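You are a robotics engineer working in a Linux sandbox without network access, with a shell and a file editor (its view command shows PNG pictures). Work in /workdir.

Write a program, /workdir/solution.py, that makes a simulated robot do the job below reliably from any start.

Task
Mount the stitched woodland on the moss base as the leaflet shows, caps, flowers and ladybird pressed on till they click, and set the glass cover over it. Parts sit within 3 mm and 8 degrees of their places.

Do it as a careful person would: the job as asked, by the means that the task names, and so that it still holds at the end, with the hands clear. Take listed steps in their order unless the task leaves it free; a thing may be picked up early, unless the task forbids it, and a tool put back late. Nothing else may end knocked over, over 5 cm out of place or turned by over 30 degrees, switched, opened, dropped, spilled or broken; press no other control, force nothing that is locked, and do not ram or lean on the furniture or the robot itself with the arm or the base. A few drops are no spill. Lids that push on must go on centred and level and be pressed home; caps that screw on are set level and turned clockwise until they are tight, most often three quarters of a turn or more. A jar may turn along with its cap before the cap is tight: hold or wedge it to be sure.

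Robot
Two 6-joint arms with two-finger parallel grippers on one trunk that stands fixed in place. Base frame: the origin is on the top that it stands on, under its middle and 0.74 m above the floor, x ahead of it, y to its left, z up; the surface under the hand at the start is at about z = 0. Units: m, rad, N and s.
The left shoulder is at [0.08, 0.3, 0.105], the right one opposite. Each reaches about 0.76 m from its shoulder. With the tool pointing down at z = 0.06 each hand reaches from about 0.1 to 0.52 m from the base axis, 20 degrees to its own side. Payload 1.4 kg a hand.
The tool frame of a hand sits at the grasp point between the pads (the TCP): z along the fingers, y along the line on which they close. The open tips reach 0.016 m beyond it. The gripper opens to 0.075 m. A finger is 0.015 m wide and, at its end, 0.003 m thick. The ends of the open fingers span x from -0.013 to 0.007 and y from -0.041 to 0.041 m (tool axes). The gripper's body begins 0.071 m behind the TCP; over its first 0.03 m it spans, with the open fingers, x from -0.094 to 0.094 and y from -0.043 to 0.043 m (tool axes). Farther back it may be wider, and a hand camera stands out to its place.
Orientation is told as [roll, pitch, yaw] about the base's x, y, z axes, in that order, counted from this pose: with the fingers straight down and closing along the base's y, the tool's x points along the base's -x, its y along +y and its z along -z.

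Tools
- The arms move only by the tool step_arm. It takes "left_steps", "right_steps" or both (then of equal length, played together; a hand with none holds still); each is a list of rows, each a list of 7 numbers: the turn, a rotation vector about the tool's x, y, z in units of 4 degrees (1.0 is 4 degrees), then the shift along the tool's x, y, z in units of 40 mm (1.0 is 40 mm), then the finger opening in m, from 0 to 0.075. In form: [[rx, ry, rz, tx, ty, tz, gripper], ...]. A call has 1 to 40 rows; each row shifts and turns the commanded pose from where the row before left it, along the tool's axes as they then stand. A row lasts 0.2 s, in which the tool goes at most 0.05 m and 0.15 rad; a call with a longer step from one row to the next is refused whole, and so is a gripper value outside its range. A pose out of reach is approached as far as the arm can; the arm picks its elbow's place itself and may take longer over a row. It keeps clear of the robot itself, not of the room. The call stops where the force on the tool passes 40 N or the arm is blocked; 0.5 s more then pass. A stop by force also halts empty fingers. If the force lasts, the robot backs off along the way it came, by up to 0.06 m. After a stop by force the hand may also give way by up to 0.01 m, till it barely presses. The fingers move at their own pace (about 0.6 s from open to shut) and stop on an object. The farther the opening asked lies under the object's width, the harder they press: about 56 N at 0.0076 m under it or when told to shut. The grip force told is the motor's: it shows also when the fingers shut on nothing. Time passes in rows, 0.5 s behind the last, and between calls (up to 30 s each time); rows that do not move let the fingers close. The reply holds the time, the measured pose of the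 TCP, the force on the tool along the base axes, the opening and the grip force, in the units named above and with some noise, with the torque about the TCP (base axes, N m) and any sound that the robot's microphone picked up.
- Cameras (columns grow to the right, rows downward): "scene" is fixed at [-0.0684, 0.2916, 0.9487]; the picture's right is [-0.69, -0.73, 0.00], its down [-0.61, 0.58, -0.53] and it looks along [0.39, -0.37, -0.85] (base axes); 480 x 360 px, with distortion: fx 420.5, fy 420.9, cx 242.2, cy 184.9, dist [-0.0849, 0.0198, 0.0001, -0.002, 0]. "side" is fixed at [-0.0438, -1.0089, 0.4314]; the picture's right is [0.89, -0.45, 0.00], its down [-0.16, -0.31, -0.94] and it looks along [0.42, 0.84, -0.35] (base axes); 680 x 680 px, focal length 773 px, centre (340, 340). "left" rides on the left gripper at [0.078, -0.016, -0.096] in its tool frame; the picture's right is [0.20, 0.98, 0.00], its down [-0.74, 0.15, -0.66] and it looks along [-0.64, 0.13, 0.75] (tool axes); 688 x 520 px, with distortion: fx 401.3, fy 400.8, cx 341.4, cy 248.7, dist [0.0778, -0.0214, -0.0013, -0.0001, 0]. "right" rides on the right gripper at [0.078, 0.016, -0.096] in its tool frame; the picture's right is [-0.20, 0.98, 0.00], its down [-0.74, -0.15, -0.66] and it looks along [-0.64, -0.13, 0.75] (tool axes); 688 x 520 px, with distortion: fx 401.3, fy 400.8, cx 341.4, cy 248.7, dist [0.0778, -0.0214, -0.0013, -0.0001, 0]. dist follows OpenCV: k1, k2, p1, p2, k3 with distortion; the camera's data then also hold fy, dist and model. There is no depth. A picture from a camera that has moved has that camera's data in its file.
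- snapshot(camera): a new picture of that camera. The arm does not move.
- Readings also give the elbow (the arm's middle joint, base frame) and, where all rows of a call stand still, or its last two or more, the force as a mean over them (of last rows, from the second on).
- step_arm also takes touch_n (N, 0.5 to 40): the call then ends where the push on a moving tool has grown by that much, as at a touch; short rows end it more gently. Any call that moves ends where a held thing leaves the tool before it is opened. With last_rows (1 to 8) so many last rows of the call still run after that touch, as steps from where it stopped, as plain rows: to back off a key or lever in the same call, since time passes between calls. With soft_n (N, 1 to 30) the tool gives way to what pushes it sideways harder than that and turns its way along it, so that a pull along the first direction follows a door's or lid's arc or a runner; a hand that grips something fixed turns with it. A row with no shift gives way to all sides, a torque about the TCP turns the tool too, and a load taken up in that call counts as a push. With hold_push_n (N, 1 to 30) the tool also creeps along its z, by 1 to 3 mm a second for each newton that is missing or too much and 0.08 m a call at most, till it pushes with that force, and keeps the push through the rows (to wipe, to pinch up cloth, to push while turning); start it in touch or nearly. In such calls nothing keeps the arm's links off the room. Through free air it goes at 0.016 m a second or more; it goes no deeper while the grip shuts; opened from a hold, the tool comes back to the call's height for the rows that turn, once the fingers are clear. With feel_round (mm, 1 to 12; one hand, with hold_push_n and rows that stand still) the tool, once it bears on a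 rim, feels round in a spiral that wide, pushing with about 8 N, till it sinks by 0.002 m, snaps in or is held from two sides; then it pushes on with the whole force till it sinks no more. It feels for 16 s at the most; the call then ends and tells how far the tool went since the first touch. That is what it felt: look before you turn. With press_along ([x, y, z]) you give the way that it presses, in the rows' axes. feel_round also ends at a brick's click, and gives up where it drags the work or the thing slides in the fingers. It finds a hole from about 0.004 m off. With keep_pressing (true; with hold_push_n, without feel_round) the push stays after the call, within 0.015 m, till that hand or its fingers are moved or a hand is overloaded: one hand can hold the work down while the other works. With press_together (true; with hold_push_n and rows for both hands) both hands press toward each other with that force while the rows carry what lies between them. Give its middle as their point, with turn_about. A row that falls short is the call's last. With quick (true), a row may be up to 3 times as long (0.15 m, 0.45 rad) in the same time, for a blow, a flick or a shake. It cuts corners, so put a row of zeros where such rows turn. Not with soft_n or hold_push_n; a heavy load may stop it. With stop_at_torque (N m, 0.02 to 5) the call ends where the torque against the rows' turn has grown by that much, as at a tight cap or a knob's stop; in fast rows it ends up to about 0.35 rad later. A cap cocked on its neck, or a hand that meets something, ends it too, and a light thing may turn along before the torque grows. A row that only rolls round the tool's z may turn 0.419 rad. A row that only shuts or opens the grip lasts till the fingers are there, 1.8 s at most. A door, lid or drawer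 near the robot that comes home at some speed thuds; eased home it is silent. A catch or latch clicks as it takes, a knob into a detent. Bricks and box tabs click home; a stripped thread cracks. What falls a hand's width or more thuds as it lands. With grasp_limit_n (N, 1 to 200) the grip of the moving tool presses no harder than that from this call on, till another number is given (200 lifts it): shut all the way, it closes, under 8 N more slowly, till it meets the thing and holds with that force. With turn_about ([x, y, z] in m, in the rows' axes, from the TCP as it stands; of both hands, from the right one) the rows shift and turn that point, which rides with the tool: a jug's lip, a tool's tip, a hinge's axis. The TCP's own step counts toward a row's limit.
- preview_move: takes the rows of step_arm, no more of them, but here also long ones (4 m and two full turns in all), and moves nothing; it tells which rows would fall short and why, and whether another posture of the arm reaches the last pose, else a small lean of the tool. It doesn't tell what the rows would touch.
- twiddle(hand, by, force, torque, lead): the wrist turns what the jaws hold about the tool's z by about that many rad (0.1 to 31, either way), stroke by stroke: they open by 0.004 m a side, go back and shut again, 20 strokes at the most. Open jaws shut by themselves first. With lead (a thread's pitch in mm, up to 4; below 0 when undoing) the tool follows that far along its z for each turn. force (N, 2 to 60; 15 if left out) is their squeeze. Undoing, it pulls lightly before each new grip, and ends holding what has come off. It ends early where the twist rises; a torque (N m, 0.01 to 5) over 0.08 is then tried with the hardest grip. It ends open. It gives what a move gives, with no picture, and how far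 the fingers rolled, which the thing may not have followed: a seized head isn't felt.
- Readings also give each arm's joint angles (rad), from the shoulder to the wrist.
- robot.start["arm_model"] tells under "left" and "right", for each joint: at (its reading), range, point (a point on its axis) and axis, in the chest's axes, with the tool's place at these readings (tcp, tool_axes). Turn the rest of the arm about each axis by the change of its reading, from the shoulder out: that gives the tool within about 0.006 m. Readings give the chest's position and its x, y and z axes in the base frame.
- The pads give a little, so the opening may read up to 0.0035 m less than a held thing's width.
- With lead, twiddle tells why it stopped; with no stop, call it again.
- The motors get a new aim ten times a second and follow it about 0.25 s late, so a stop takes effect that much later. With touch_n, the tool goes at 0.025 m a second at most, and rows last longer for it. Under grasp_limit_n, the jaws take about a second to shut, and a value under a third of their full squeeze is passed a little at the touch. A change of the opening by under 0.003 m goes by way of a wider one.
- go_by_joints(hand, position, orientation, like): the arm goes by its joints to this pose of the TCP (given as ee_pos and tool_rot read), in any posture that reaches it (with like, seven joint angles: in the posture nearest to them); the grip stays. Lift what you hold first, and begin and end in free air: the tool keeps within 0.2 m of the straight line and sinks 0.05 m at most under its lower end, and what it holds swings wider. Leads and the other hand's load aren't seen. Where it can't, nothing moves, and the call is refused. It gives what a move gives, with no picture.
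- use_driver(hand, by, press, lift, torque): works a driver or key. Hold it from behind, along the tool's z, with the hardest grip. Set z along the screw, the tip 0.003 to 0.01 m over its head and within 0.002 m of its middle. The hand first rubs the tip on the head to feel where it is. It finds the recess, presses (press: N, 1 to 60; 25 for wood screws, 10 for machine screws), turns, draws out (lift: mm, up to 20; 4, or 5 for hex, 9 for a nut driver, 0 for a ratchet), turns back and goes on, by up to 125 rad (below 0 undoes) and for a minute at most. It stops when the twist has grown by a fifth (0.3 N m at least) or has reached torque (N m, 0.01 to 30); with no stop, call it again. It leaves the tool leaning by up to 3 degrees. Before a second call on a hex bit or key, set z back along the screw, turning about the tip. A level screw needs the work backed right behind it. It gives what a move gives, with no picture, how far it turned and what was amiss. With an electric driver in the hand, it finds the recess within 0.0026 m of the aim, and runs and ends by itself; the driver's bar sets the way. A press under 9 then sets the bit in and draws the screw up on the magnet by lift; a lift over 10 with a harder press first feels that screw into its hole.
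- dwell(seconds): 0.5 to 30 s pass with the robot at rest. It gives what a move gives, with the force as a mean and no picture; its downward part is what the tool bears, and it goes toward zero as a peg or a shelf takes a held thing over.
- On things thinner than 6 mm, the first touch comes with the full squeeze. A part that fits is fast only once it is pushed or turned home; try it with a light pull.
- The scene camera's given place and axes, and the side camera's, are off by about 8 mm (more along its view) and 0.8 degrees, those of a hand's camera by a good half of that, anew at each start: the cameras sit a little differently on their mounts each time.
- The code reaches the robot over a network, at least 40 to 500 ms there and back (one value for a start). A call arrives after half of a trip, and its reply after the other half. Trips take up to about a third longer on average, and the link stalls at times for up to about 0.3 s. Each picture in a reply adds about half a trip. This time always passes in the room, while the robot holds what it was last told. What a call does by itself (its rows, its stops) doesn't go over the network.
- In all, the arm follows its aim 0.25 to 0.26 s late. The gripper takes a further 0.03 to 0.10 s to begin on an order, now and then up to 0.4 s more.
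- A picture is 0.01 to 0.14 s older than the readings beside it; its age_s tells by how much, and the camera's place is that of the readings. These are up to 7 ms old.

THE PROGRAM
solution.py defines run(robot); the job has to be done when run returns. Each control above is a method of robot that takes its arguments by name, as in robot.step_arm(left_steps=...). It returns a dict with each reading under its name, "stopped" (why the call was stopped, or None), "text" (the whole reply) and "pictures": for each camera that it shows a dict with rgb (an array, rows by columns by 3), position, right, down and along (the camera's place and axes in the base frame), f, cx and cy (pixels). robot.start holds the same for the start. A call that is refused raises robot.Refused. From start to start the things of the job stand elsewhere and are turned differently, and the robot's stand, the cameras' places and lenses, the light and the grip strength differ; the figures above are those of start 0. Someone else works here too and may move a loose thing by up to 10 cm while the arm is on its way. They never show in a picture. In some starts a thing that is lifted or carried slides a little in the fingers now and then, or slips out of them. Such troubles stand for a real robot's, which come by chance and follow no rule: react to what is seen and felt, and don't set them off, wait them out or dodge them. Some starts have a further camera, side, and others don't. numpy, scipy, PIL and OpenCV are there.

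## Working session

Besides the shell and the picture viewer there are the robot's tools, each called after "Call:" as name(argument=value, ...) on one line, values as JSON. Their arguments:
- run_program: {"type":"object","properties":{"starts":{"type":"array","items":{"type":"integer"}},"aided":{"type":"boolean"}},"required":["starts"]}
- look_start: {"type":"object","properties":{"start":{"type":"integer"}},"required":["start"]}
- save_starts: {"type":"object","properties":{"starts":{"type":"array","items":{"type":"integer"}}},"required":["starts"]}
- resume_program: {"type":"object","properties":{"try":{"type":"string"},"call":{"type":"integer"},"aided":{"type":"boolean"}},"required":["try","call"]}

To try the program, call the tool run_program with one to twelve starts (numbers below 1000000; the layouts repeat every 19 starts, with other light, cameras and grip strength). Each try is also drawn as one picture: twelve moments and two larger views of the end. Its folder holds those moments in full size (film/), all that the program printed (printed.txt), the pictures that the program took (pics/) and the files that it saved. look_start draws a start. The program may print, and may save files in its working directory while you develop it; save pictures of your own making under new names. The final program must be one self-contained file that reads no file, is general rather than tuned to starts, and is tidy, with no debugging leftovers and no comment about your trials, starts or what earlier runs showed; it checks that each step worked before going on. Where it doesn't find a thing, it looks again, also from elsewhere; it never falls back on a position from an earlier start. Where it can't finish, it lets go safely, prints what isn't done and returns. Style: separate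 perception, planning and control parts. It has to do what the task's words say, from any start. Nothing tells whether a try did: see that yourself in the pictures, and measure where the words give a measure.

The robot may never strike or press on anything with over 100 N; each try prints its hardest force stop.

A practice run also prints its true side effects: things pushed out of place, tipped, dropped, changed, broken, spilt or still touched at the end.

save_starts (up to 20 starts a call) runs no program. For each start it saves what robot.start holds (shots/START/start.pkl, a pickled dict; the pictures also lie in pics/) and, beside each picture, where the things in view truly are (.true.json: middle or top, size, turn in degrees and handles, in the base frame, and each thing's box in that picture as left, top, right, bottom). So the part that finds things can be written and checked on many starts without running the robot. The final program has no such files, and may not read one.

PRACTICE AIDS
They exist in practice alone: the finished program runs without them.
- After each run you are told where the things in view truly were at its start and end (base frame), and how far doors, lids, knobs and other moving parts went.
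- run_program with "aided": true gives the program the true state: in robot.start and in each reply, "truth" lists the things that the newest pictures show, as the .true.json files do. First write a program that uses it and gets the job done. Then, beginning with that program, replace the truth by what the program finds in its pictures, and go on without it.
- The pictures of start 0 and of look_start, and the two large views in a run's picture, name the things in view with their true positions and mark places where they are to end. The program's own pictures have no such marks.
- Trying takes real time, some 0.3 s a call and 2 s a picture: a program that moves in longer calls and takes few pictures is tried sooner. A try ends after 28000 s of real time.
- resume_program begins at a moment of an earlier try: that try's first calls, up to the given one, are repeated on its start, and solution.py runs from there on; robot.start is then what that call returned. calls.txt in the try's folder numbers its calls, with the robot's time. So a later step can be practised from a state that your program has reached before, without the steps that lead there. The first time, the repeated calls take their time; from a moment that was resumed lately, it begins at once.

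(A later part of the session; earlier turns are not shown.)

```bash
cd /workdir && cat src/70_arm.py src/75_watching.py
```

```text
# =============================================================================================
# Control: moving the arms
# =============================================================================================

ROW_UNITS = np.repeat([4 * DEG, 0.04], 3)
ROW_GRAIN = np.repeat([0.01 * DEG, 0.1 * MM], 3)     # the robot rounds each row to this


def step_between(a, b):
    """The turn and the shift, along its own axes, that take pose a to pose b."""
    step = inverse(a) @ b
    return np.r_[turn_vector(step), step[:3, 3]]


class Arm:
    """Moves one arm and keeps its Hand in the scene up to date.

    The joints are soft and have friction: each trails its aim by a dead band that grows with
    its load, and presses in proportion to how far the aim lies beyond that.
    """

    STIFFNESS = np.array([80, 80, 80, 10, 10, 10])               # N m per rad
    DEAD_BAND = MM * np.array([5.2, 3.8, 4, 7.5, 9.5, 10])
    LOAD_BAND = MM * np.array([0, 1.9, 2.1, 7, 15, 0])           # per N m
    DROOP = MM * np.array([0, 0.3, 0.5, 1, 7, 0])                # per N m
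    GEAR_PLAY = MM * np.array([2.3, 0.8, 0.5, 0.6, 0.8, 1.3])
    JERK = MM * np.array([3, 4, 4, 1.5, 1.5])                    # the least a joint moves surely

    def __init__(self, robot, hand):
        self.robot, self.hand, self.name, self.side = robot, hand, hand.name, hand.side
        self.motors, self.slack = self.read_motors(robot.start), np.zeros(6)
        self.fingers = float(np.clip(robot.start[f"{self.name}_width"], 0, FULL_OPENING))
        self.clicked, self.partner = False, None
        self.lose_aim()
        self.note(robot.start)

    def read_motors(self, reply):
        roll, pitch, yaw = reply[f"{self.name}_tool_rot"]
        return backward(self.side, shift(reply[f"{self.name}_ee_pos"])
                        @ turn_z(yaw) @ turn_y(pitch) @ turn_x(roll) @ TOOL_DOWN)

    def lose_aim(self):
        self.aim, self.aim_known = self.motors, False

    def note(self, reply):
        before, self.motors = self.motors, self.read_motors(reply)
        moved = abs(self.motors - before)
        self.slack = np.clip(self.slack + np.sign(self.trail) * moved * (moved > 2.5 * MM),
                             -self.GEAR_PLAY, self.GEAR_PLAY)
        self.hand.q, self.hand.opening = self.motors - self.slack, reply[f"{self.name}_width"]
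        self.clicked |= any(sound in str(reply.get("heard")) for sound in ("snap", "click"))

    @property
    def trail(self):
        return self.aim - self.motors

    def lengths(self, aims):
        """How far the tool goes from each aim to the next, counting its turn."""
        tools = forward(self.side, aims)
        steps = np.array(list(map(step_between, tools, tools[1:])))
        return np.maximum(norm(steps[:, :3], axis=1) / 3, norm(steps[:, 3:], axis=1))

    def send(self, aims):
        """Plays joint aims, one a row.  Raises Trouble if the robot stops or falls short."""
        aims = np.vstack([self.aim, np.clip(aims, JOINT_LOW, JOINT_HIGH)])
        aims = np.vstack([np.linspace(a, b, 2 + int(length / 0.045))[1:]
                          for a, b, length in zip(aims, aims[1:], self.lengths(aims))])
        for first in range(0, len(aims), 40):
            command, rows = forward(self.side, self.aim), []
            for tool in forward(self.side, aims[first:first + 40]):
                step = np.rint(step_between(command, tool) / ROW_GRAIN) * ROW_GRAIN
                command = command @ shift(step[3:]) @ turn(step[:3])
                rows.append([*(step / ROW_UNITS).tolist(), self.fingers])
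            try:
                reply = self.robot.step_arm(**{f"{self.name}_steps": rows})
            except self.robot.Refused as refusal:
                raise Trouble(str(refusal)) from refusal
            self.aim = backward(self.side, command)
            self.note(reply)
            if reply["stopped"] or f"{self.name} hand out of reach" in reply["text"]:
                self.lose_aim()
                if reply["stopped"]:
                    self.partner.note(reply)
                    self.partner.lose_aim()
                raise Trouble(reply["stopped"] or f"the {self.name} hand fell short of its aim")

    def fix_aim(self):
        """Gives the arm an absolute aim where it stands, as rows only ever change the aim."""
        q, side = np.clip(self.motors, JOINT_LOW + 0.02, JOINT_HIGH - 0.02), self.side
        r = forward(side, q) @ TOOL_DOWN
        angles = [np.arctan2(r[2, 1], r[2, 2]), -np.arcsin(r[2, 0]), np.arctan2(r[1, 0], r[0, 0])]
        position, angles = r[:3, 3].round(3).tolist(), np.round(angles, 3).tolist()
        like = np.array([-side * q[0], q[1], 0, q[2], q[3], side * q[4] + np.pi / 2, -side * q[5]])
        with suppress(self.robot.Refused):
            reply = self.robot.go_by_joints(hand=self.name, position=position, orientation=angles,
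                                            like=like.tolist())
            self.aim = self.read_motors({f"{self.name}_ee_pos": position,
                                         f"{self.name}_tool_rot": angles})
            self.aim_known = not reply["stopped"]
            self.note(reply)

    def strain(self, q, force):
        """How far the aim must lie beyond the joint angles for the pads to push with the force."""
        return force @ self.hand.kinematics.jacobian(q, PADS) / self.STIFFNESS

    def lead(self, q, way):
        """How far the aim must lead the joints at q for each to go its way, from -1 to 1."""
        burden = self.strain(q, -Z * self.hand.load.shape.weight) if self.hand.load else 0
        torques = gravity_torques(q)
        band = self.DEAD_BAND + self.LOAD_BAND * abs(torques + burden * self.STIFFNESS)
        return way * band - self.DROOP * torques - burden

    def ramp(self, start, end, pace):
        """Joint aims from start to end, eased, no row being longer than the pace (m)."""
        count = 2 + int(12 * self.lengths(np.linspace(start, end, 13)).max() / pace)
        speeds = np.r_[1, [2] * (count - 2), 1, 0.3]
        return list(start + (end - start) * (np.cumsum(speeds) / speeds.sum())[:, None])

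    def follow(self, corners):
        """Goes by way of the joint angles, and comes to rest at the last."""
        aims = [self.aim] + [b + self.lead(b, np.clip((b - a) / 0.01, -0.9, 0.9))
                             for a, b in zip([self.motors, *corners], corners)]
        pace = 0.04 if self.hand.load is None else 0.028
        self.send([aim for a, b in zip(aims, aims[1:]) for aim in self.ramp(a, b, pace)]
                  + 2 * aims[-1:])

    def glide(self, *tools, pace=6 * MM, force=0 * Z):
        """Moves the tool straight to each pose; at the last it may push with the force (N)."""
        poses = [self.hand.tool]
        for tool in tools:
            start = poses[-1]
            swing, way = np.split(step_between(start, tool), 2)
            count = 2 + int(max(norm(way), norm(swing) / 6) / pace)
            poses += [start @ shift(way * share) @ turn(swing * share)
                      for share in np.linspace(0, 1, count + 1)[1:]]
        path = self.hand.kinematics.motors(np.array(poses))
        if np.isnan(path).any() or joint_room(path[-1]) < -0.06:
            raise Trouble(f"out of the {self.name} hand's reach")
        ways = np.clip(np.diff(path, axis=0) * count / (2 * MM), -1, 1)
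        aims = [self.motors + self.lead(self.motors, 0.8 * ways[0])]
        aims += [q + self.lead(q, way) + self.GEAR_PLAY * way for q, way in zip(path[1:], ways)]
        rising = np.linspace(0, 1, 2 + int(norm(force) / 5))[1:, None]
        self.send([*aims, *(aims[-1] + self.strain(path[-1], force) * rising)])

    def trim(self, move, rows):
        """Moves some joints a little, while the others stay stuck by their friction."""
        way = np.sign(move)
        taut = way * np.clip(way * self.trail, *(way * self.lead(self.motors, way * [[0.9], [1.6]])))
        start = self.motors + np.where(way, taut, (self.trail + self.lead(self.motors, 0)) / 2)
        self.send([*np.linspace(start, start + move, rows), start + move])

    def settle(self, tool, point, tolerance, weights=np.eye(3)):
        """Trims the arm until a point that rides with the tool is where the pose puts it.

        The miss is weighted by the matrix.  Each try uses the few joints that promise the most.
        """
        for _ in range(6):
            miss = weights @ apply(tool - self.hand.tool, point)
            if norm(miss) < tolerance:
                return
            slopes, choices = weights @ self.hand.kinematics.jacobian(self.hand.q, point), []
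            for used in itertools.product((0, 1), repeat=5):
                some = slopes[:, :5] * used
                move = np.linalg.solve(some.T @ some + 0.03 ** 2 * np.eye(5), some.T @ miss)
                left = np.r_[miss - some @ move, 0.03 * move, norm(some, axis=0) * self.JERK]
                choices.append((norm(left), np.r_[move, 0]))
            self.trim(min(choices[1:], key=lambda choice: choice[0])[1], 3)
            tolerance *= 1.1

    def dip_slope(self, point):
        """How a point that rides with the tool moves when the shoulder alone turns."""
        return self.hand.kinematics.jacobian(self.hand.q, point)[:, 1]

    def dip(self, point, depth):
        """Lowers the point by the shoulder alone, which is the arm's most exact movement."""
        self.trim(np.eye(6)[1] * depth / -self.dip_slope(point)[2], 2 + int(abs(depth) / (2.5 * MM)))

    def press(self, force, rounds):
        """Presses down with the force (N), while the wrist wiggles round so that nothing jams."""
        strain = self.strain(self.hand.q, -Z * force)
        way = np.clip(strain / (4 * MM), -1, 1) * [0, 1, 1, 0, 0, 0]
        goal = self.motors + strain + self.lead(self.motors, way)
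        share = np.linspace(0, 1, 6 * rounds + 2)[1:, None]
        aims = self.aim + (goal - self.aim) * np.minimum(1.3 * share, 1)
        circle = np.sin(2 * np.pi * rounds * share + [np.pi / 2, 0]) * [0.045, 0.037]
        aims[:, 3:5] += circle * np.minimum(2 * np.sin(np.pi * share), 1)
        with suppress(Trouble):                      # a stop by force only ends the pressing
            self.send(aims)

    def relax(self):
        """Takes the tension out of the arm, so that it stays put when it lets go."""
        self.send(np.linspace(self.aim, self.motors, 4)[1:])

    def set_fingers(self, opening):
        opening = float(np.clip(opening, 0, FULL_OPENING))
        if opening != self.fingers:
            self.fingers = opening
            self.send([self.aim])

    def look(self):
        picture = self.robot.snapshot(camera=self.name)["pictures"][self.name]
        view = View(self.name, picture, self.hand.opening, self.hand.balance)
        self.motors = view.q
        self.hand.q = view.q = view.q - self.slack
        view.pose = self.hand.tool @ self.hand.kinematics.mount
        return view


class Arms:
    """Both arms, which make way for each other."""

    def __init__(self, robot, scene, rng):
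        self.scene, self.rng = scene, rng
        self.of = {hand: Arm(robot, hand) for hand in scene.hands.values()}
        for arm in self:
            arm.partner = self.of[scene.other(arm.hand)]

    def __iter__(self):
        return iter(self.of.values())

    def travel(self, arm, goal):
        """Goes to the joint angles by a free way."""
        if not joint_room(goal) > 0:
            raise Trouble(f"out of the {arm.name} hand's reach")
        space = Space(self.scene, arm.hand)
        if not arm.aim_known and space.clearance(arm.hand.q[None])[0] > 5 * MM:
            arm.fix_aim()
        arm.follow(plan_path(space, goal, self.rng))

    def park(self, arm, posture=PARKED):
        self.travel(arm, mirrored(arm.side, posture))

    def withdraw(self):
        for arm in self:
            with suppress(Trouble):
                self.park(arm)

    def go(self, arm, goal):
        """Travels, first sending the other arm aside if it is in the way."""
        other, balls = arm.partner, arm.hand.balls(goal)
        for gap, posture in ((0.1, PARKED), (0.05, ASIDE)):
            if not ball_gaps(balls, other.hand.balls(other.hand.q)).min() < gap:
                with suppress(NoWay):
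                    return self.travel(arm, goal)
            self.park(other, posture)
        return self.travel(arm, goal)

    def aim_camera(self, arm, targets, liking, distances, ignore=(), berth=0.03):
        """Brings the camera to where it sees the target points; False if it cannot.

        It stays the berth away from the other arm.
        """
        space = Space(self.scene, arm.hand, berth=berth)
        for q in itertools.islice(plan_looks(space, targets, liking, self.rng, distances, ignore), 3):
            with suppress(NoWay):
                self.travel(arm, q)
                return True
        return False


# =============================================================================================
# Control: looking for things with the hands' cameras
# =============================================================================================

# Postures of the left arm, high over everything, in which its camera covers the table.
SURVEY = np.array([(swivel, *rest) for swivels, rest in (
    ((0.75, 1.5), (-0.12, 1.44, 1.45, 0, 0)),
    ((1.35, 0.6, -0.15, -0.9), (0.03, 1.28, 1.45, -0.7, -1.65)),
    ((0, -0.75), (-0.12, 1.44, 1.45, 0, 0)),
    ((-1.3, -0.55, 0.2, 0.95), (-0.08, 1.45, 1.42, 0.85, 1.7))) for swivel in swivels])


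def liking_for(elevation, others):
    """Rates lines of sight: short, near the elevation, and across the other ones."""
    def liking(lines):
        alike = abs(unit(lines) @ unit(np.reshape(others, (-1, 3))).T) ** 3
        return (-4 * norm(lines, axis=1) - 1.5 * abs(np.arcsin(unit(lines)[:, 2]) - elevation)
                - alike.max(1, initial=0) - 0.2 * alike.sum(1))
    return liking


class Watcher:
    """Keeps the scene true to what the cameras see."""

    def __init__(self, scene, arms):
        self.scene, self.arms = scene, arms
        self.moss = None

    def survey(self):
        """Calibrates the arms and finds everything."""
        scene, views, tips = self.scene, [], []
        scene.set_clutter(unknown_clutter())
        for arm in self.arms:
            arm.follow([arm.aim - [0, 0.5, 0.05, 0, 0, 0]])
            tips.append(arm.look())
            self.arms.park(arm)
            tips.append(arm.look())
        for arm in self.arms:
            arm.set_fingers(0)
            own = list(self.sweep(arm))
            arm.hand.balance = colour_balance([view.rgb for view in own])
            for view in own:
                view.balance = arm.hand.balance
            views += own
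        self.calibrate(views, tips)
        scene.holder = find_holder(views)
        scene.set_clutter(map_clutter(views))
        self.seek(scene.parts, views)
        scene.set_clutter(map_clutter(views))

    def sweep(self, arm):
        for q in mirrored(arm.side, SURVEY):
            self.arms.go(arm, q)
            yield arm.look()

    def calibrate(self, views, tips):
        """Looks at the empty base from many sides and fits the errors of both arms."""
        near = guess_place(views, BASE, BASE_HEIGHT, BASE_RADIUS)
        if near is None:
            raise Trouble("the moss base is not in sight")
        calibration = Calibration()
        for view in views:
            calibration.add(view, near)
        for arm in self.arms:
            arm.set_fingers(FULL_OPENING)
            lines = []
            while len(lines) < (6 if calibration.sightings(arm.name) >= 5 else 12) and \
                    self.arms.aim_camera(arm, near[None], liking_for(0.9, lines), (0.2, 0.6)):
                views.append(arm.look())
                tips.append(views[-1])
                calibration.add(views[-1], near)
                lines.append(views[-1].eye - near)
            arm.set_fingers(0)
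            self.arms.park(arm)
        if not all(map(calibration.sightings, SIDES)):
            raise Trouble("the sockets of the moss base are not in sight")
        calibration.finish(tips)
        self.scene.base, self.moss = calibration.base, learn_moss(calibration)
        for arm in self.arms:
            arm.hand.kinematics = calibration.arms[arm.name]
        for view in views:
            view.shed()

    def look_at(self, point, views, distances=(0.2, 0.6)):
        """A new view of the point, from another side than the views; None if there is none."""
        lines = [view.eye - point for view in views if view.material_at(view.project(point)) != ROBOT]
        for arm in sorted(self.arms, key=lambda arm: norm(point - swivel_point(arm.side))):
            if arm.hand.load is None and self.arms.aim_camera(arm, point[None] + 0.02 * Z,
                                                              liking_for(1.0, lines), distances):
                return arm.look()
        return None

    def seek(self, parts, views, near=None, patience=14):
        """Looks about until the parts are found and seen from sides that differ enough."""
        scene, tried = self.scene, []
        scene.sought = parts
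        while True:
            for part in parts:
                part.pose = None
            hints = find_parts(scene, parts, views, 0.52 - 0.015 * len(tried)) if views else []
            parts = [part for part in parts
                     if part.pose is None or not is_well_seen(part, views)]
            if not parts or len(tried) >= patience:
                break
            hints += [part.middle for part in parts if part.pose is not None]
            for _ in range(1 if hints else 2):
                tried.append(next_place(scene, views, hints, tried, near))
                view = self.look_at(tried[-1], views)
                views += [view.shed()] if view else []
        scene.sought = []

    def seek_again(self, part):
        """Looks for a lost part, beginning where it last was."""
        self.seek([part], [], None if part.pose is None else part.middle * [1, 1, 0])
        part.mounted = self.scene.is_seated(part)

    def confirm(self, part, view):
        """Refits a resting part in a new view."""
        shape = self.scene.exposed(part.shape, part.pose)
        seen = fit_pose(shape, [view], part.pose, NEARLY_KNOWN)
        if agreement(shape, [view], seen) < 0.35:
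            raise Lost(f"the {part.name} is not where it was", part)
        part.pose = seen

    def check_on(self, part):
        """Goes to see whether a resting part is still there."""
        view = self.look_at(part.pose[:3, 3], [], (0.25, 0.6))
        if view:
            self.confirm(part, view)

    def check_seated(self, part, view):
        """Makes sure that a part that has been let go sits in its place."""
        shape, view.doubt = part.shape.without_foot, 0.3
        doubt = ON_PLINTH if part.shape.kind == "cover" else IN_SEAT
        seat = part.shape.nearest_alike(self.scene.seat(part), part.pose)
        part.pose = fit_pose(shape, [view], seat, doubt, seat, (4, 2, 1.5))
        shows = agreement(shape, [view], part.pose) > 0.22 or not is_absent(shape, [view], seat)
        part.mounted = self.scene.is_seated(part) and (part.clicked or shows)
        if not part.mounted:
            raise Lost(f"the {part.name} does not sit in its place", part)
        part.pose = fit_pose(shape, [view], seat, doubt * [1, 1, 0.05, 1, 1, 1], seat, (3, 1.5))

    def check_cover(self, cover):
        """Makes sure, from two sides, that the cover's knob stands over the middle of the base."""
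        lines, targets = [], apply(self.scene.seat(cover), [0 * Z, cover.shape.height * Z])
        for arm in self.arms:
            if self.arms.aim_camera(arm, targets, liking_for(0.8, lines), (0.3, 0.6),
                                    self.scene.parts):
                view = self.watch_base(arm)
                lines.append(view.eye - targets[0])
                if view.material_at(view.project(targets[1] - 0.012 * Z)) != ROBOT:
                    self.check_seated(cover, view)

    def seek_base(self):
        """Finds the base anew, after it has been moved."""
        scene, views, near = self.scene, [], self.scene.base[:3, 3]
        for _ in range(6):
            view = self.look_at(near, views, (0.3, 0.6))
            if view:
                views.append(view)
                place = guess_place(views, BASE, BASE_HEIGHT, BASE_RADIUS)
                near = near if place is None else place
                if self.track_base(view, scene.base) or self.track_base(view, shift(near)):
                    return
        raise BaseMoved("the moss base is not in sight")

    def track_base(self, view, guess):
        """Brings the base's pose up to date; False if the view does not show it near the guess."""
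        pose = locate_base(view, guess, self.moss)
        if pose is not None:
            self.scene.move_base(pose)
        return pose is not None

    def glance_at_base(self, arm):
        view = arm.look()
        self.track_base(view, self.scene.base)
        return view

    def watch_base(self, arm):
        """A view of the base, which has to be about where it was."""
        view = self.glance_at_base(arm)
        if not may_show_base(view, self.scene.base):
            raise BaseMoved("the moss base is not where it was")
        return view

    def measure_load(self, hand, views):
        """Refits how the load lies in the hand, unless the views show it too poorly for that."""
        part, believed = hand.load, hand.tool @ hand.hold
        for view in views:
            view.doubt = 8.0 if len(views) > 1 and view.hand != hand.name else 0.1
        pose, score = fit_held(hand, views)
        needed = min(0.75 * hand.certainty, agreement(part.shape, views, believed) + 0.2)
        if score > max(needed, 0.2):
            hand.hold, hand.certainty = inverse(hand.tool) @ pose, score
        elif is_absent(part.shape, views, believed):
            raise Slipped(f"the {part.name} has slipped in the {hand.name} hand")
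        part.pose = hand.tool @ hand.hold

    def measure_cover(self, hand, view):
        """Refits, in a view from the other hand, how the cover hangs in this one."""
        cover = hand.load
        pose = fit_pose(cover.shape, [view], hand.tool @ hand.hold, HANGING,
                        reaches=(16, 12, 8, 4, 2, 2))
        if agreement(cover.shape, [view], pose) < 0.2:
            raise Slipped("the cover does not hang as it should")
        cover.pose, hand.hold = pose, inverse(hand.tool) @ pose
```

```bash
cd /workdir && cat src/80_skills.py src/90_job.py; cat traces.py; cat wrapper.py
```

```text
# =============================================================================================
# Control: handling the parts
# =============================================================================================

LIGHT_PUSH, FIRM_PUSH = 13, 23       # N

# Where a part is offered to its seat in successive tries: towards the camera, and across.
OFFERS = MM * np.array([[0, 0], [0, 0], [0, 0], [-1.8, 0], [1.8, 0], [0, 1.8], [0, -1.8]])


class Handler:
    """Picks parts up, passes them on and puts them down."""

    def __init__(self, scene, arms, watcher, rng):
        self.scene, self.arms, self.watcher, self.rng = scene, arms, watcher, rng

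    def give_up_grip(self, arm, part, grip, tool, reason):
        with suppress(Trouble):
            arm.glide(tool @ grip.retreat)
        raise Lost(f"the {arm.name} hand {reason} the {part.name}", part)

    def move_in(self, arm, part, grip, tool, depth=0.0):
        """Moves the open fingers round the part, and then that far down to feel for the ground."""
        way = [tool @ grip.retreat @ shift(4 * MM * Z), tool]
        arm.glide(*way, *[shift(-Z * depth) @ tool] * bool(depth))
        miss = apply(arm.hand.tool - tool, PADS)
        if norm(np.r_[miss[:2], max(miss[2], -miss[2] - depth)]) > 0.012:
            self.give_up_grip(arm, part, grip, tool, "came against something by")

    def reach_round(self, arm, part, grip, tool):
        """Moves the open fingers round a resting part; returns the tool pose at which to shut.

        Beside a low part the tips feel for the ground, which tells the part's height best.
        """
        tips = finger_corners(arm.fingers)
        ground = apply(part.pose, part.shape.corners)[:, 2].min()
        over = apply(tool, tips)[:, 2].min() - ground
        if over > 8 * MM or self.scene.is_engaged(part):
            self.move_in(arm, part, grip, tool)
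            return tool
        self.move_in(arm, part, grip, tool, over + 7 * MM)
        higher = apply(arm.hand.tool, tips)[:, 2].min() + 0.5 * MM - ground
        if higher > 7 * MM:
            self.give_up_grip(arm, part, grip, tool, "came down on something by")
        part.pose, tool = shift(Z * higher) @ [part.pose, tool]
        return self.line_up(arm, part, grip, tool)

    def line_up(self, arm, part, grip, tool):
        """The tool pose at which to shut, corrected by a look at the part between the fingers."""
        arm.settle(tool, PADS, 2 * MM)
        view = arm.look()
        seen = fit_pose(part.shape, [view], part.pose, NEARLY_KNOWN, reaches=(12, 8, 4, 2, 2))
        if agreement(part.shape, [view], seen) > 0.45:
            pads = apply(inverse(part.pose) @ tool, PADS)
            tool, part.pose = shift(apply(seen - part.pose, pads) * [1, 1, 0]) @ tool, seen
        elif is_absent(part.shape, [view], part.pose):
            self.give_up_grip(arm, part, grip, tool, "has lost sight of")
        return tool

    def close_on(self, arm, part, grip, tool, shortfall=0.0):
        """Shuts the fingers at the tool pose and checks what they hold."""
        hand = arm.hand
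        arm.settle(tool, PADS, 1.4 * MM)
        x, _, z = apply(inverse(hand.tool) @ tool, PADS) - PADS
        with suppress(Trouble):                      # the jolt may count as a stop by force
            arm.set_fingers(0)
        if not -4.2 * MM < hand.opening - grip.width < 5 * MM:
            arm.set_fingers(max(grip.width, hand.opening) + 0.012)
            self.give_up_grip(arm, part, grip, tool, "did not get hold of")
        hand.load, hand.grip, hand.certainty, arm.clicked = part, grip, 0.0, part.clicked
        hand.hold = shift([x, 0, z + shortfall]) @ inverse(grip.pose)

    def let_go(self, arm, opening):
        """Opens the fingers and draws them back from the part."""
        hand, part = arm.hand, arm.hand.load
        arm.relax()
        arm.set_fingers(opening)
        part.pose, hand.load = hand.tool @ hand.hold, None
        with suppress(Trouble):
            arm.glide(hand.tool @ hand.grip.retreat, pace=8 * MM)

    def pick(self, arm, part, grip, reach):
        """Takes hold of the part and lifts it, unless it is already partly in its seat."""
        hand, cover = arm.hand, self.scene.part("cover")
        before = part.pose
        if not cover.mounted and cover.pose is not None \
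                and norm(reach.tool[:2, 3] - cover.pose[:2, 3]) < COVER_RADIUS + 0.15:
            self.watcher.check_on(cover)
        arm.set_fingers(reach.opening)
        self.arms.go(arm, hand.kinematics.motors(reach.tool @ grip.retreat))
        if part is not cover:
            self.watcher.confirm(part, arm.look())
        tool = self.reach_round(arm, part, grip, part.pose @ inverse(before) @ reach.tool)
        self.close_on(arm, part, grip, tool, reach.shortfall)
        if part is cover or not self.scene.is_engaged(part):
            arm.glide(shift(part.shape.lift) @ hand.tool, pace=8 * MM)
            part.pose = hand.tool @ hand.hold
            if part is not cover:
                self.watcher.measure_load(hand, [arm.look()])

    def reach_for(self, hand, pose):
        """How the hand can leave its load, as it holds it, at the pose."""
        grip = replace(hand.grip, pose=inverse(hand.hold))
        reach = plan_reaches(self.scene, hand, hand.load, pose, [grip])[0]
        if reach.tool is None:
            raise NoWay(f"no room for the {hand.name} hand to put the {hand.load.name} down")
        return reach

    def carry_over(self, arm, reach):
        hand = arm.hand
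        self.arms.go(arm, hand.kinematics.motors(shift(hand.load.shape.lift) @ reach.tool))

    def lower(self, arm, reach):
        """Leaves the load on the table, and looks how it has come to lie."""
        hand, part = arm.hand, arm.hand.load
        self.carry_over(arm, reach)
        arm.glide(shift(6 * MM * Z) @ reach.tool, shift(-4 * MM * Z) @ reach.tool)
        self.let_go(arm, reach.opening)
        part.pose = shift(-Z * apply(part.pose, part.shape.corners)[:, 2].min()) @ part.pose
        if part.shape.kind == "cover":
            self.watcher.check_on(part)
        else:
            self.watcher.confirm(part, arm.look())

    def set_down(self, arm, spot):
        self.lower(arm, self.reach_for(arm.hand, spot))

    def put_away(self, arm):
        """Sets the load down wherever, and in whichever way, that can be done."""
        hand, part = arm.hand, arm.hand.load
        for rest in np.roll(part.shape.rests, -part.shape.has_peg, 0):
            for spot in free_spots(self.scene, part, rest, [hand], self.rng)[:15]:
                with suppress(NoWay):
                    return self.set_down(arm, spot)
        self.lower(arm, plan_release(self.scene, hand, self.rng))
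        raise Lost(f"the {part.name} had to be left to topple", part)

    def slide(self, part, push):
        """Pushes the part over the table, with the finger tips just touching that."""
        arm = self.arms.of[push.hand]
        way = (push.end - push.start)[:3, 3]
        arm.set_fingers(push.opening)
        self.arms.go(arm, push.hand.kinematics.motors(shift(PUSH_LIFT) @ push.start))
        self.watcher.confirm(part, arm.look())
        arm.glide(shift(-9 * MM * Z) @ push.start)
        rise = (push.hand.tool - push.start)[2, 3] + MM
        arm.glide(shift(Z * rise) @ push.start, shift(Z * rise) @ push.end)
        part.pose = push.spot
        with suppress(Trouble):
            arm.glide(shift(-0.012 * unit(way)) @ push.hand.tool,
                      shift(PUSH_LIFT - 0.012 * unit(way)) @ push.end)
        self.watcher.seek_again(part)

    def hand_over(self, giver, grips):
        taker, part = giver.partner, giver.hand.load
        for grip in grips:
            meeting = plan_meeting(self.scene, giver.hand, giver.hand.hold @ grip.pose, self.rng)
            if meeting is not None:
                break
        else:
            raise Trouble(f"the hands cannot meet at the {part.name}")
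        self.arms.go(giver, meeting)
        taker.set_fingers(grip.width + 0.016)
        planned = giver.hand.tool @ giver.hand.hold @ grip.pose
        self.arms.travel(taker, taker.hand.kinematics.motors(planned @ grip.retreat))
        view = taker.look()
        self.watcher.measure_load(giver.hand, [giver.look(), view])
        if norm(turn_vector(inverse(planned) @ part.pose @ grip.pose)) > 10 * DEG:
            raise Trouble(f"the {part.name} has swung round in the {giver.name} hand")
        view.doubt = 0.1
        tool = fit_pose(part.shape, [view], part.pose, OFFERED) @ grip.pose
        giver.hand.certainty = 0.0                   # the taker may brush against the part
        self.move_in(taker, part, grip, tool)
        self.close_on(taker, part, grip, tool)
        self.let_go(giver, giver.hand.opening + 9 * MM)
        self.watcher.measure_load(taker.hand, [taker.look(), giver.look()])


class Fitter:
    """Puts the part that a hand holds in its seat."""

    def __init__(self, scene, arms, watcher, handler):
        self.scene, self.arms, self.watcher, self.handler = scene, arms, watcher, handler

    def tool_for(self, hand, height):
        """The tool pose that puts the load upright at the height over its seat."""
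        goal = hand.load.shape.nearest_alike(self.scene.seat(hand.load), hand.tool @ hand.hold)
        return goal @ shift(Z * height) @ inverse(hand.hold)

    def offset(self, hand):
        """Where the load's foot is in the frame of its seat."""
        return (inverse(self.scene.seat(hand.load)) @ hand.tool @ hand.hold)[:3, 3]

    def observe(self, arm):
        """A view in which the base and the arm's load are measured anew."""
        if arm.hand.load.shape.kind == "cover":
            view = self.watcher.watch_base(arm.partner)
            self.watcher.measure_cover(arm.hand, view)
        else:
            view = self.watcher.watch_base(arm)
            self.watcher.measure_load(arm.hand, [view])
        return view

    def offer_up(self, arm, offer, hover, depth):
        """Lines the load up over the mouth of its seat, and dips it that deep into the mouth.

        Returns the view by which it went.
        """
        hand, entry = arm.hand, arm.hand.load.shape.entry
        for _ in range(4):
            view = self.observe(arm)
            foot, across = hand.hold[:3, 3], hand.tool[:3, 1]
            slope = arm.dip_slope(foot) / arm.dip_slope(foot)[2]
            tool = (shift(hover * slope + offer @ [np.cross(Z, across), across])
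                    @ self.tool_for(hand, entry))
            if norm(apply(tool - hand.tool, foot)) < 5 * MM \
                    and norm(turn_vector(inverse(tool) @ hand.tool)) < 3 * DEG:
                break
            arm.glide(tool)
        arm.settle(tool, foot, 0.45 * MM, np.eye(3) - 0.9 * np.outer(slope, Z))
        arm.dip(foot, self.offset(hand)[2] - entry + depth)
        return view

    def hold_by_touch(self, hand, view):
        """The hold, corrected along the line of sight, if the load rests on its seat's rim."""
        sight = (hand.tool @ hand.hold)[:3, 3] - view.eye
        too_high = np.clip(self.offset(hand)[2] - hand.load.shape.entry, -6 * MM, 6 * MM)
        return inverse(hand.tool) @ shift(-sight * too_high / sight[2]) @ hand.tool @ hand.hold

    def is_stuck(self, arm):
        """Tries with a light pull whether the load is caught in its seat; lifts it a bit if not."""
        arm.relax()
        height = self.offset(arm.hand)[2]
        arm.dip(arm.hand.hold[:3, 3], -6 * MM)
        return self.offset(arm.hand)[2] < height + 2 * MM

    def press_home(self, arm):
        """Presses on a load that is caught in its seat; True if it may have gone home."""
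        arm.press(FIRM_PUSH, 3)
        return arm.hand.load.shape.has_peg or arm.clicked

    def try_seat(self, arm, offer):
        """Offers the load to its seat once and presses it home if it enters; True if it did."""
        hand, shape, arm.clicked = arm.hand, arm.hand.load.shape, False
        self.offer_up(arm, offer, 4 * MM, 9 * MM)
        arm.press(LIGHT_PUSH, 2)
        if shape.snaps_on and not arm.clicked:
            arm.press(FIRM_PUSH, 1)
        if shape.snaps_on and arm.clicked:
            return True
        view = self.watcher.glance_at_base(arm)
        if shape.has_peg and self.offset(hand)[2] < shape.entry / 2:
            arm.press(FIRM_PUSH, 1)
            return True
        hold = self.hold_by_touch(hand, view)
        if self.is_stuck(arm):
            return self.press_home(arm)
        hand.hold = hold
        return False

    def withdraw_load(self, arm):
        """Lifts the load clear of its seat; if it is caught there, presses it home instead."""
        hand, part = arm.hand, arm.hand.load
        if not hand.bears_weight and self.offset(hand)[2] < part.shape.entry \
                and self.is_stuck(arm) and self.press_home(arm):
            self.release(arm, hand.opening + 9 * MM)
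        else:
            arm.glide(shift(part.shape.lift - Z * self.offset(hand)[2]) @ hand.tool)
            part.pose = hand.tool @ hand.hold

    def mount(self, arm):
        hand, part = arm.hand, arm.hand.load
        if self.scene.is_engaged(part):
            return self.withdraw_load(arm)
        reach = self.handler.reach_for(hand, self.scene.seat(part))
        self.handler.carry_over(arm, reach)
        offers = OFFERS if part.shape.has_peg or part.failures else OFFERS[:3]
        if not any(self.try_seat(arm, offer) for offer in offers):
            arm.glide(self.tool_for(hand, part.shape.lift[2]))
            raise Slipped(f"the {part.name} did not go home")
        self.release(arm, reach.opening)

    def release(self, arm, opening):
        """Lets go of a part in its seat, and looks whether it sits."""
        part = arm.hand.load
        self.handler.let_go(arm, opening)
        part.pose = part.shape.nearest_alike(self.scene.seat(part), part.pose)
        part.clicked = part.shape.snaps_on and arm.clicked
        part.mounted = self.scene.is_seated(part)
        if part.shape.kind == "cover":
            self.arms.withdraw()
            self.watcher.check_cover(part)
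        else:
            self.watcher.check_seated(part, self.watcher.glance_at_base(arm))

    def post(self, observer):
        """Sends an arm to where it sees the base and the space over it."""
        lines, middle = [], self.scene.base[:3, 3]
        observer.set_fingers(0)
        for elevation in (0.75, 0.9, 0.6, 0.9):
            if self.arms.aim_camera(observer, middle + [0 * Z, 0.08 * Z],
                                    liking_for(elevation, lines), (0.3, 0.7), self.scene.parts, 0.06):
                view = observer.look()
                if locate_base(view, self.scene.base, self.watcher.moss) is not None:
                    return
                lines.append(view.eye - middle)
        raise BaseMoved("the moss base does not show under the cover")

    def try_cover(self, arm, offer):
        """Lowers the cover onto the base once; True if its rim went round the moss."""
        hand, shape = arm.hand, arm.hand.load.shape
        view = self.offer_up(arm, offer, 6 * MM, 4 * MM)
        arm.glide(self.tool_for(hand, 7 * MM), self.tool_for(hand, 0), pace=3 * MM,
                  force=-Z * shape.weight)
        if self.offset(hand)[2] < shape.entry / 2:
            return True
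        hand.hold = self.hold_by_touch(hand, view)
        arm.glide(shift(0.012 * Z) @ hand.tool)
        return False

    def set_cover(self, arm):
        """Lowers the cover over the woodland in stages, watched by the other hand's camera."""
        hand, cover = arm.hand, arm.hand.load
        reach = self.handler.reach_for(hand, self.scene.seat(cover))
        self.handler.carry_over(arm, reach)
        self.post(arm.partner)
        for height in (0.135, 0.08, 0.03):
            self.observe(arm)
            arm.glide(self.tool_for(hand, self.offset(hand)[2]), self.tool_for(hand, height))
        if not any(self.try_cover(arm, offer) for offer in OFFERS):
            raise Slipped("the cover did not go down round the moss")
        self.release(arm, reach.opening)


# =============================================================================================
# The job
# =============================================================================================

LEAFLET_STEPS = (("acorn", "snail"), ("stalk",), ("fern", "stem"), ("cap", "flower"),
                 ("ladybird",), ("cover",))
TRIES_AT_A_TIME, MOST_FAILURES = 3, 12


class Job:
    def __init__(self, robot):
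        self.scene, self.rng = Scene(), np.random.default_rng(0)
        self.arms = Arms(robot, self.scene, self.rng)
        self.watcher = Watcher(self.scene, self.arms)
        self.handler = Handler(self.scene, self.arms, self.watcher, self.rng)
        self.fitter = Fitter(self.scene, self.arms, self.watcher, self.handler)
        self.troubles = []           # those from which it has still to recover, the latest last

    def follow(self, part, route):
        """Does the next stage of the route."""
        arm = self.arms.of[route.hand]
        if route.pick:
            self.handler.pick(arm, part, route.grip, route.pick)
        elif route.takers:
            self.handler.hand_over(arm, route.takers)
        elif route.spot is not None:
            self.handler.set_down(arm, route.spot)
        elif part.shape.kind == "cover":
            self.fitter.set_cover(arm)
        else:
            self.fitter.mount(arm)

    def clear_way(self, part):
        """Puts aside a loose part that keeps the hands from this one, or else moves this one."""
        loose = sorted((other for other in self.scene.resting()
                        if other is not part and not other.mounted),
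                       key=lambda other: ball_gaps(placed(other.pose, other.shape.balls),
                                                   np.r_[part.middle, 0][None]).min())[:4]
        groups = [[other] for other in loose] + [loose[:2], loose]
        blockers = (other for group in groups
                    if RoutePlanner(self.scene, part, self.rng, group).plan().hand
                    for other in group)
        for other in itertools.chain(blockers, [part]):
            route = RoutePlanner(self.scene, other, self.rng).plan_aside(part.middle)
            if route.hand:
                self.follow(other, route)
                return self.follow(other, replace(route, pick=None))
        push = RoutePlanner(self.scene, part, self.rng).plan_push()
        if push is None:
            raise Trouble(f"no hand can bring the {part.name} to its place")
        self.handler.slide(part, push)

    def advance(self, part):
        """Brings the part one stage nearer to its seat."""
        if part.pose is None:
            raise Lost(f"the {part.name} has not been found", part)
        route = RoutePlanner(self.scene, part, self.rng).plan()
        if route.hand:
            self.follow(part, route)
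        elif part in self.scene.resting():
            self.clear_way(part)
        else:
            raise Slipped(f"the {part.name} cannot be mounted as it is held")

    def secure_load(self, arm, trouble):
        """Makes sure that the hand still holds its load, and frees it if it holds badly."""
        hand, part = arm.hand, arm.hand.load
        part.pose = hand.tool @ hand.hold
        arm.send([arm.aim] * 4)
        if hand.opening < 1.5 * MM:
            hand.load = None
            raise Lost(f"the {part.name} has dropped out of the {arm.name} hand", part)
        if part is arm.partner.hand.load:
            self.handler.let_go(arm, hand.opening + 9 * MM)
            return
        if self.scene.has_seat(part) and norm(self.fitter.offset(hand)) < norm(part.shape.lift):
            self.fitter.withdraw_load(arm)
        if isinstance(trouble, Slipped) and hand.load:
            self.handler.put_away(arm)

    def recover(self, trouble):
        """Finds out how things stand after the trouble."""
        for arm in self.arms:
            if arm.hand.load:
                self.secure_load(arm, trouble)
        if isinstance(trouble, BaseMoved):
            self.arms.withdraw()
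            self.watcher.seek_base()
        if isinstance(trouble, Lost) and trouble.part not in self.scene.loads():
            self.watcher.seek_again(trouble.part)

    def work_on(self, part):
        """Tries a few times to mount the part, and ends with empty hands if it can."""
        limit = min(part.failures + TRIES_AT_A_TIME, MOST_FAILURES)
        for _ in range(40):
            holders = [arm for arm in self.arms if arm.hand.load]
            try:
                if self.troubles:
                    self.recover(self.troubles[-1])
                    self.troubles.pop()
                elif holders and (part.failures >= limit or holders[0].hand.load is not part):
                    self.handler.put_away(holders[0])
                elif part.mounted or part.failures >= limit:
                    return
                else:
                    self.advance(part)
            except Trouble as trouble:
                print(f"Setback: {trouble}.")
                part.mishaps += ([arm.hand.tool for arm in self.arms],)
                self.troubles = self.troubles + [trouble] if len(self.troubles) < 4 else []

    def is_due(self, part):
        """Whether the part is still to be mounted and all that must go before it is."""
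        if part.shape.kind == "cover":
            return all(other.mounted != (other is part) for other in self.scene.parts)
        return not part.mounted and self.scene.has_seat(part)

    def assemble(self):
        """Goes through the leaflet's steps, coming back to parts that gave trouble."""
        parts = []
        for kinds in LEAFLET_STEPS:
            parts += [part for part in self.scene.parts if part.shape.kind in kinds]
            for part in filter(self.is_due, parts * 3):
                self.work_on(part)

    def finish(self):
        """Puts down whatever is still held, and takes the hands away."""
        for arm in self.arms:
            if arm.hand.load:
                with suppress(Trouble):
                    self.handler.put_away(arm)
        self.arms.withdraw()


def run(robot):
    job = Job(robot)
    try:
        job.watcher.survey()
        job.assemble()
    except Trouble as trouble:
        print(f"Giving up: {trouble}.")
    job.finish()
    missing = [part.name for part in job.scene.parts if not part.mounted]
    print(f"Not done: {', '.join(missing)}." if missing else "The woodland is mounted and covered.")


from tt import true_of,true_base
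def truth_of(S,p):
    T=ST['truth'];B=true_base(T)
    if not T or p.pose is None: return ''
    t=true_of(T,p,p.middle)
    if not t: return ''
    if B is None or (S.bearer(p) and not S.bearer(p).mounted) or norm(p.middle-S.base[:3,3])>.25: return 'T tilt %d'%t['tilt']
    return 'T %s tilt %d'%((mm(apply(inverse(S.seat(p))@S.base@inverse(B),np.array(t['centre']))-p.shape.middle)).round(1),t['tilt'])
def hg(h): return ps(shift(-PADS)@h.hold@h.grip.pose@shift(PADS))
def off(a): return 'off %s'%mm(ST['job'].fitter.offset(a.hand)) if a.hand.load and re.search('mount|cover',ST['tag']) else ''
for m in('survey','calibrate','seek_base'): traced(Watcher,m)
traced(Watcher,'seek',lambda s,parts,*a,**k:[p.name for p in parts][:3],lambda r,s,parts,*a,**k:[(p.name,None if p.pose is None else ps(p.pose)) for p in parts][:3])
_mb=Scene.move_base
def mb(s,p): tr('base',ps(inverse(s.base)@p));_mb(s,p)
Scene.move_base=mb
noted(Watcher,'measure_load',lambda r,s,h,v:'%.2f/%.2f hold %s %s %s'%(ST['fh'],h.certainty,hg(h),off(s.arms.of[h]),truth_of(s.scene,h.load)))
_fh=sol.fit_held
def fh(*a):
    r=_fh(*a);ST['fh']=r[1];return r
sol.fit_held=fh
_tb=Watcher.track_base
def tb(*a):
    r=_tb(*a)
    if not r: tr('NOMATCH')
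    return r
Watcher.track_base=tb
traced(Handler,'pick',lambda s,a,p,*r:(a.name,p.name,ps(p.pose)))
_cf=Watcher.confirm
def cf(s,p,v):
    b=p.pose;m=p.middle
    try: _cf(s,p,v)
    finally: tr('confirm',p.name,'%.2f'%ST['agr'],ps(shift(-m)@p.pose@inverse(b)@shift(m)))
Watcher.confirm=cf
_ag=sol.agreement
def ag(*a): ST['agr']=r=_ag(*a);return r
sol.agreement=ag;ST['agr']=0
noted(Handler,'reach_round',lambda r,s,a,p,g,t:'d %s %.2f'%(mm((r-t)[:3,3]),ST['agr']))
noted(Watcher,'measure_cover',lambda r,s,h,v:'%.2f hold %s %s %s'%(ST['agr'],hg(h),off(s.arms.of[h]),truth_of(s.scene,h.load)))
noted(Arm,'press',lambda r,a,f,n:'%d %s %s %s'%(f,frc(a),off(a),'CLICKED' if a.clicked else ''))
noted(Fitter,'is_stuck',lambda r,s,a:str(r))
noted(Watcher,'glance_at_base',lambda r,s,a:'%s %s'%(off(a),truth_of(s.scene,a.hand.load) if a.hand.load else ''))
traced(Fitter,'mount',lambda s,a:(a.name,a.hand.load.name));traced(Fitter,'set_cover');traced(Fitter,'try_seat',lambda s,a,o:mm(o),lambda r,*a:r)
traced(Handler,'close_on',lambda s,a,p,g,*x:(a.name,p.name,gs(g)),lambda r,s,a,*x:frc(a))
for m in('lower','let_go','set_down','hand_over','put_away'): traced(Handler,m,lambda s,a,*x:a.name)
_cs=Scene.is_seated
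def cs(s,p):
    r=_cs(s,p)
    if p.pose is None or not s.has_seat(p): return r
    tr('seated',r,p.name,'%.2f'%ST['agr'],ps(shift(-p.shape.middle)@inverse(s.seat(p))@p.pose@inverse(p.shape.nearest_alike(s.seat(p),p.pose))@s.seat(p)@shift(p.shape.middle)),truth_of(s,p));return r
Scene.is_seated=cs
traced(Watcher,'check_seated')
noted(Arm,'glide',lambda r,a,*t,**k:'miss %s %s %s %s'%(mm(apply(a.hand.tool,PADS)-apply(t[-1],PADS)),frc(a),'push' if 'force' in k else '',off(a)))
noted(Arm,'dip',lambda r,a,p,d:'%.1f %s %s'%(d/MM,frc(a),off(a)));noted(Arm,'relax',lambda r,a:off(a))
noted(Arm,'settle',lambda r,a,t,p,*x:'miss %s'%(mm(apply(a.hand.tool,p)-apply(t,p))))
noted(Arms,'travel',lambda r,s,a,g,*x:'%s %s miss %s'%(a.name,np.round(g,2),mm(a.hand.tool[:3,3]-a.hand.kinematics.tool(g)[:3,3])))
noted(RoutePlanner,'plan',lambda r,s:s.part.name+' '+rs(r))
noted(RoutePlanner,'plan_aside',lambda r,s,*a:s.part.name+' '+rs(r))
traced(Handler,'slide',lambda s,p,u:(p.name,u.hand.name,mm(u.spot-p.pose)[:2,3]));traced(Job,'clear_way');traced(Job,'recover',lambda s,t:str(t))
import sys;sys.path.insert(0,'/workdir')
from devrun import *
def run(robot): wrap_run(robot,cached=True,cap=120)
```

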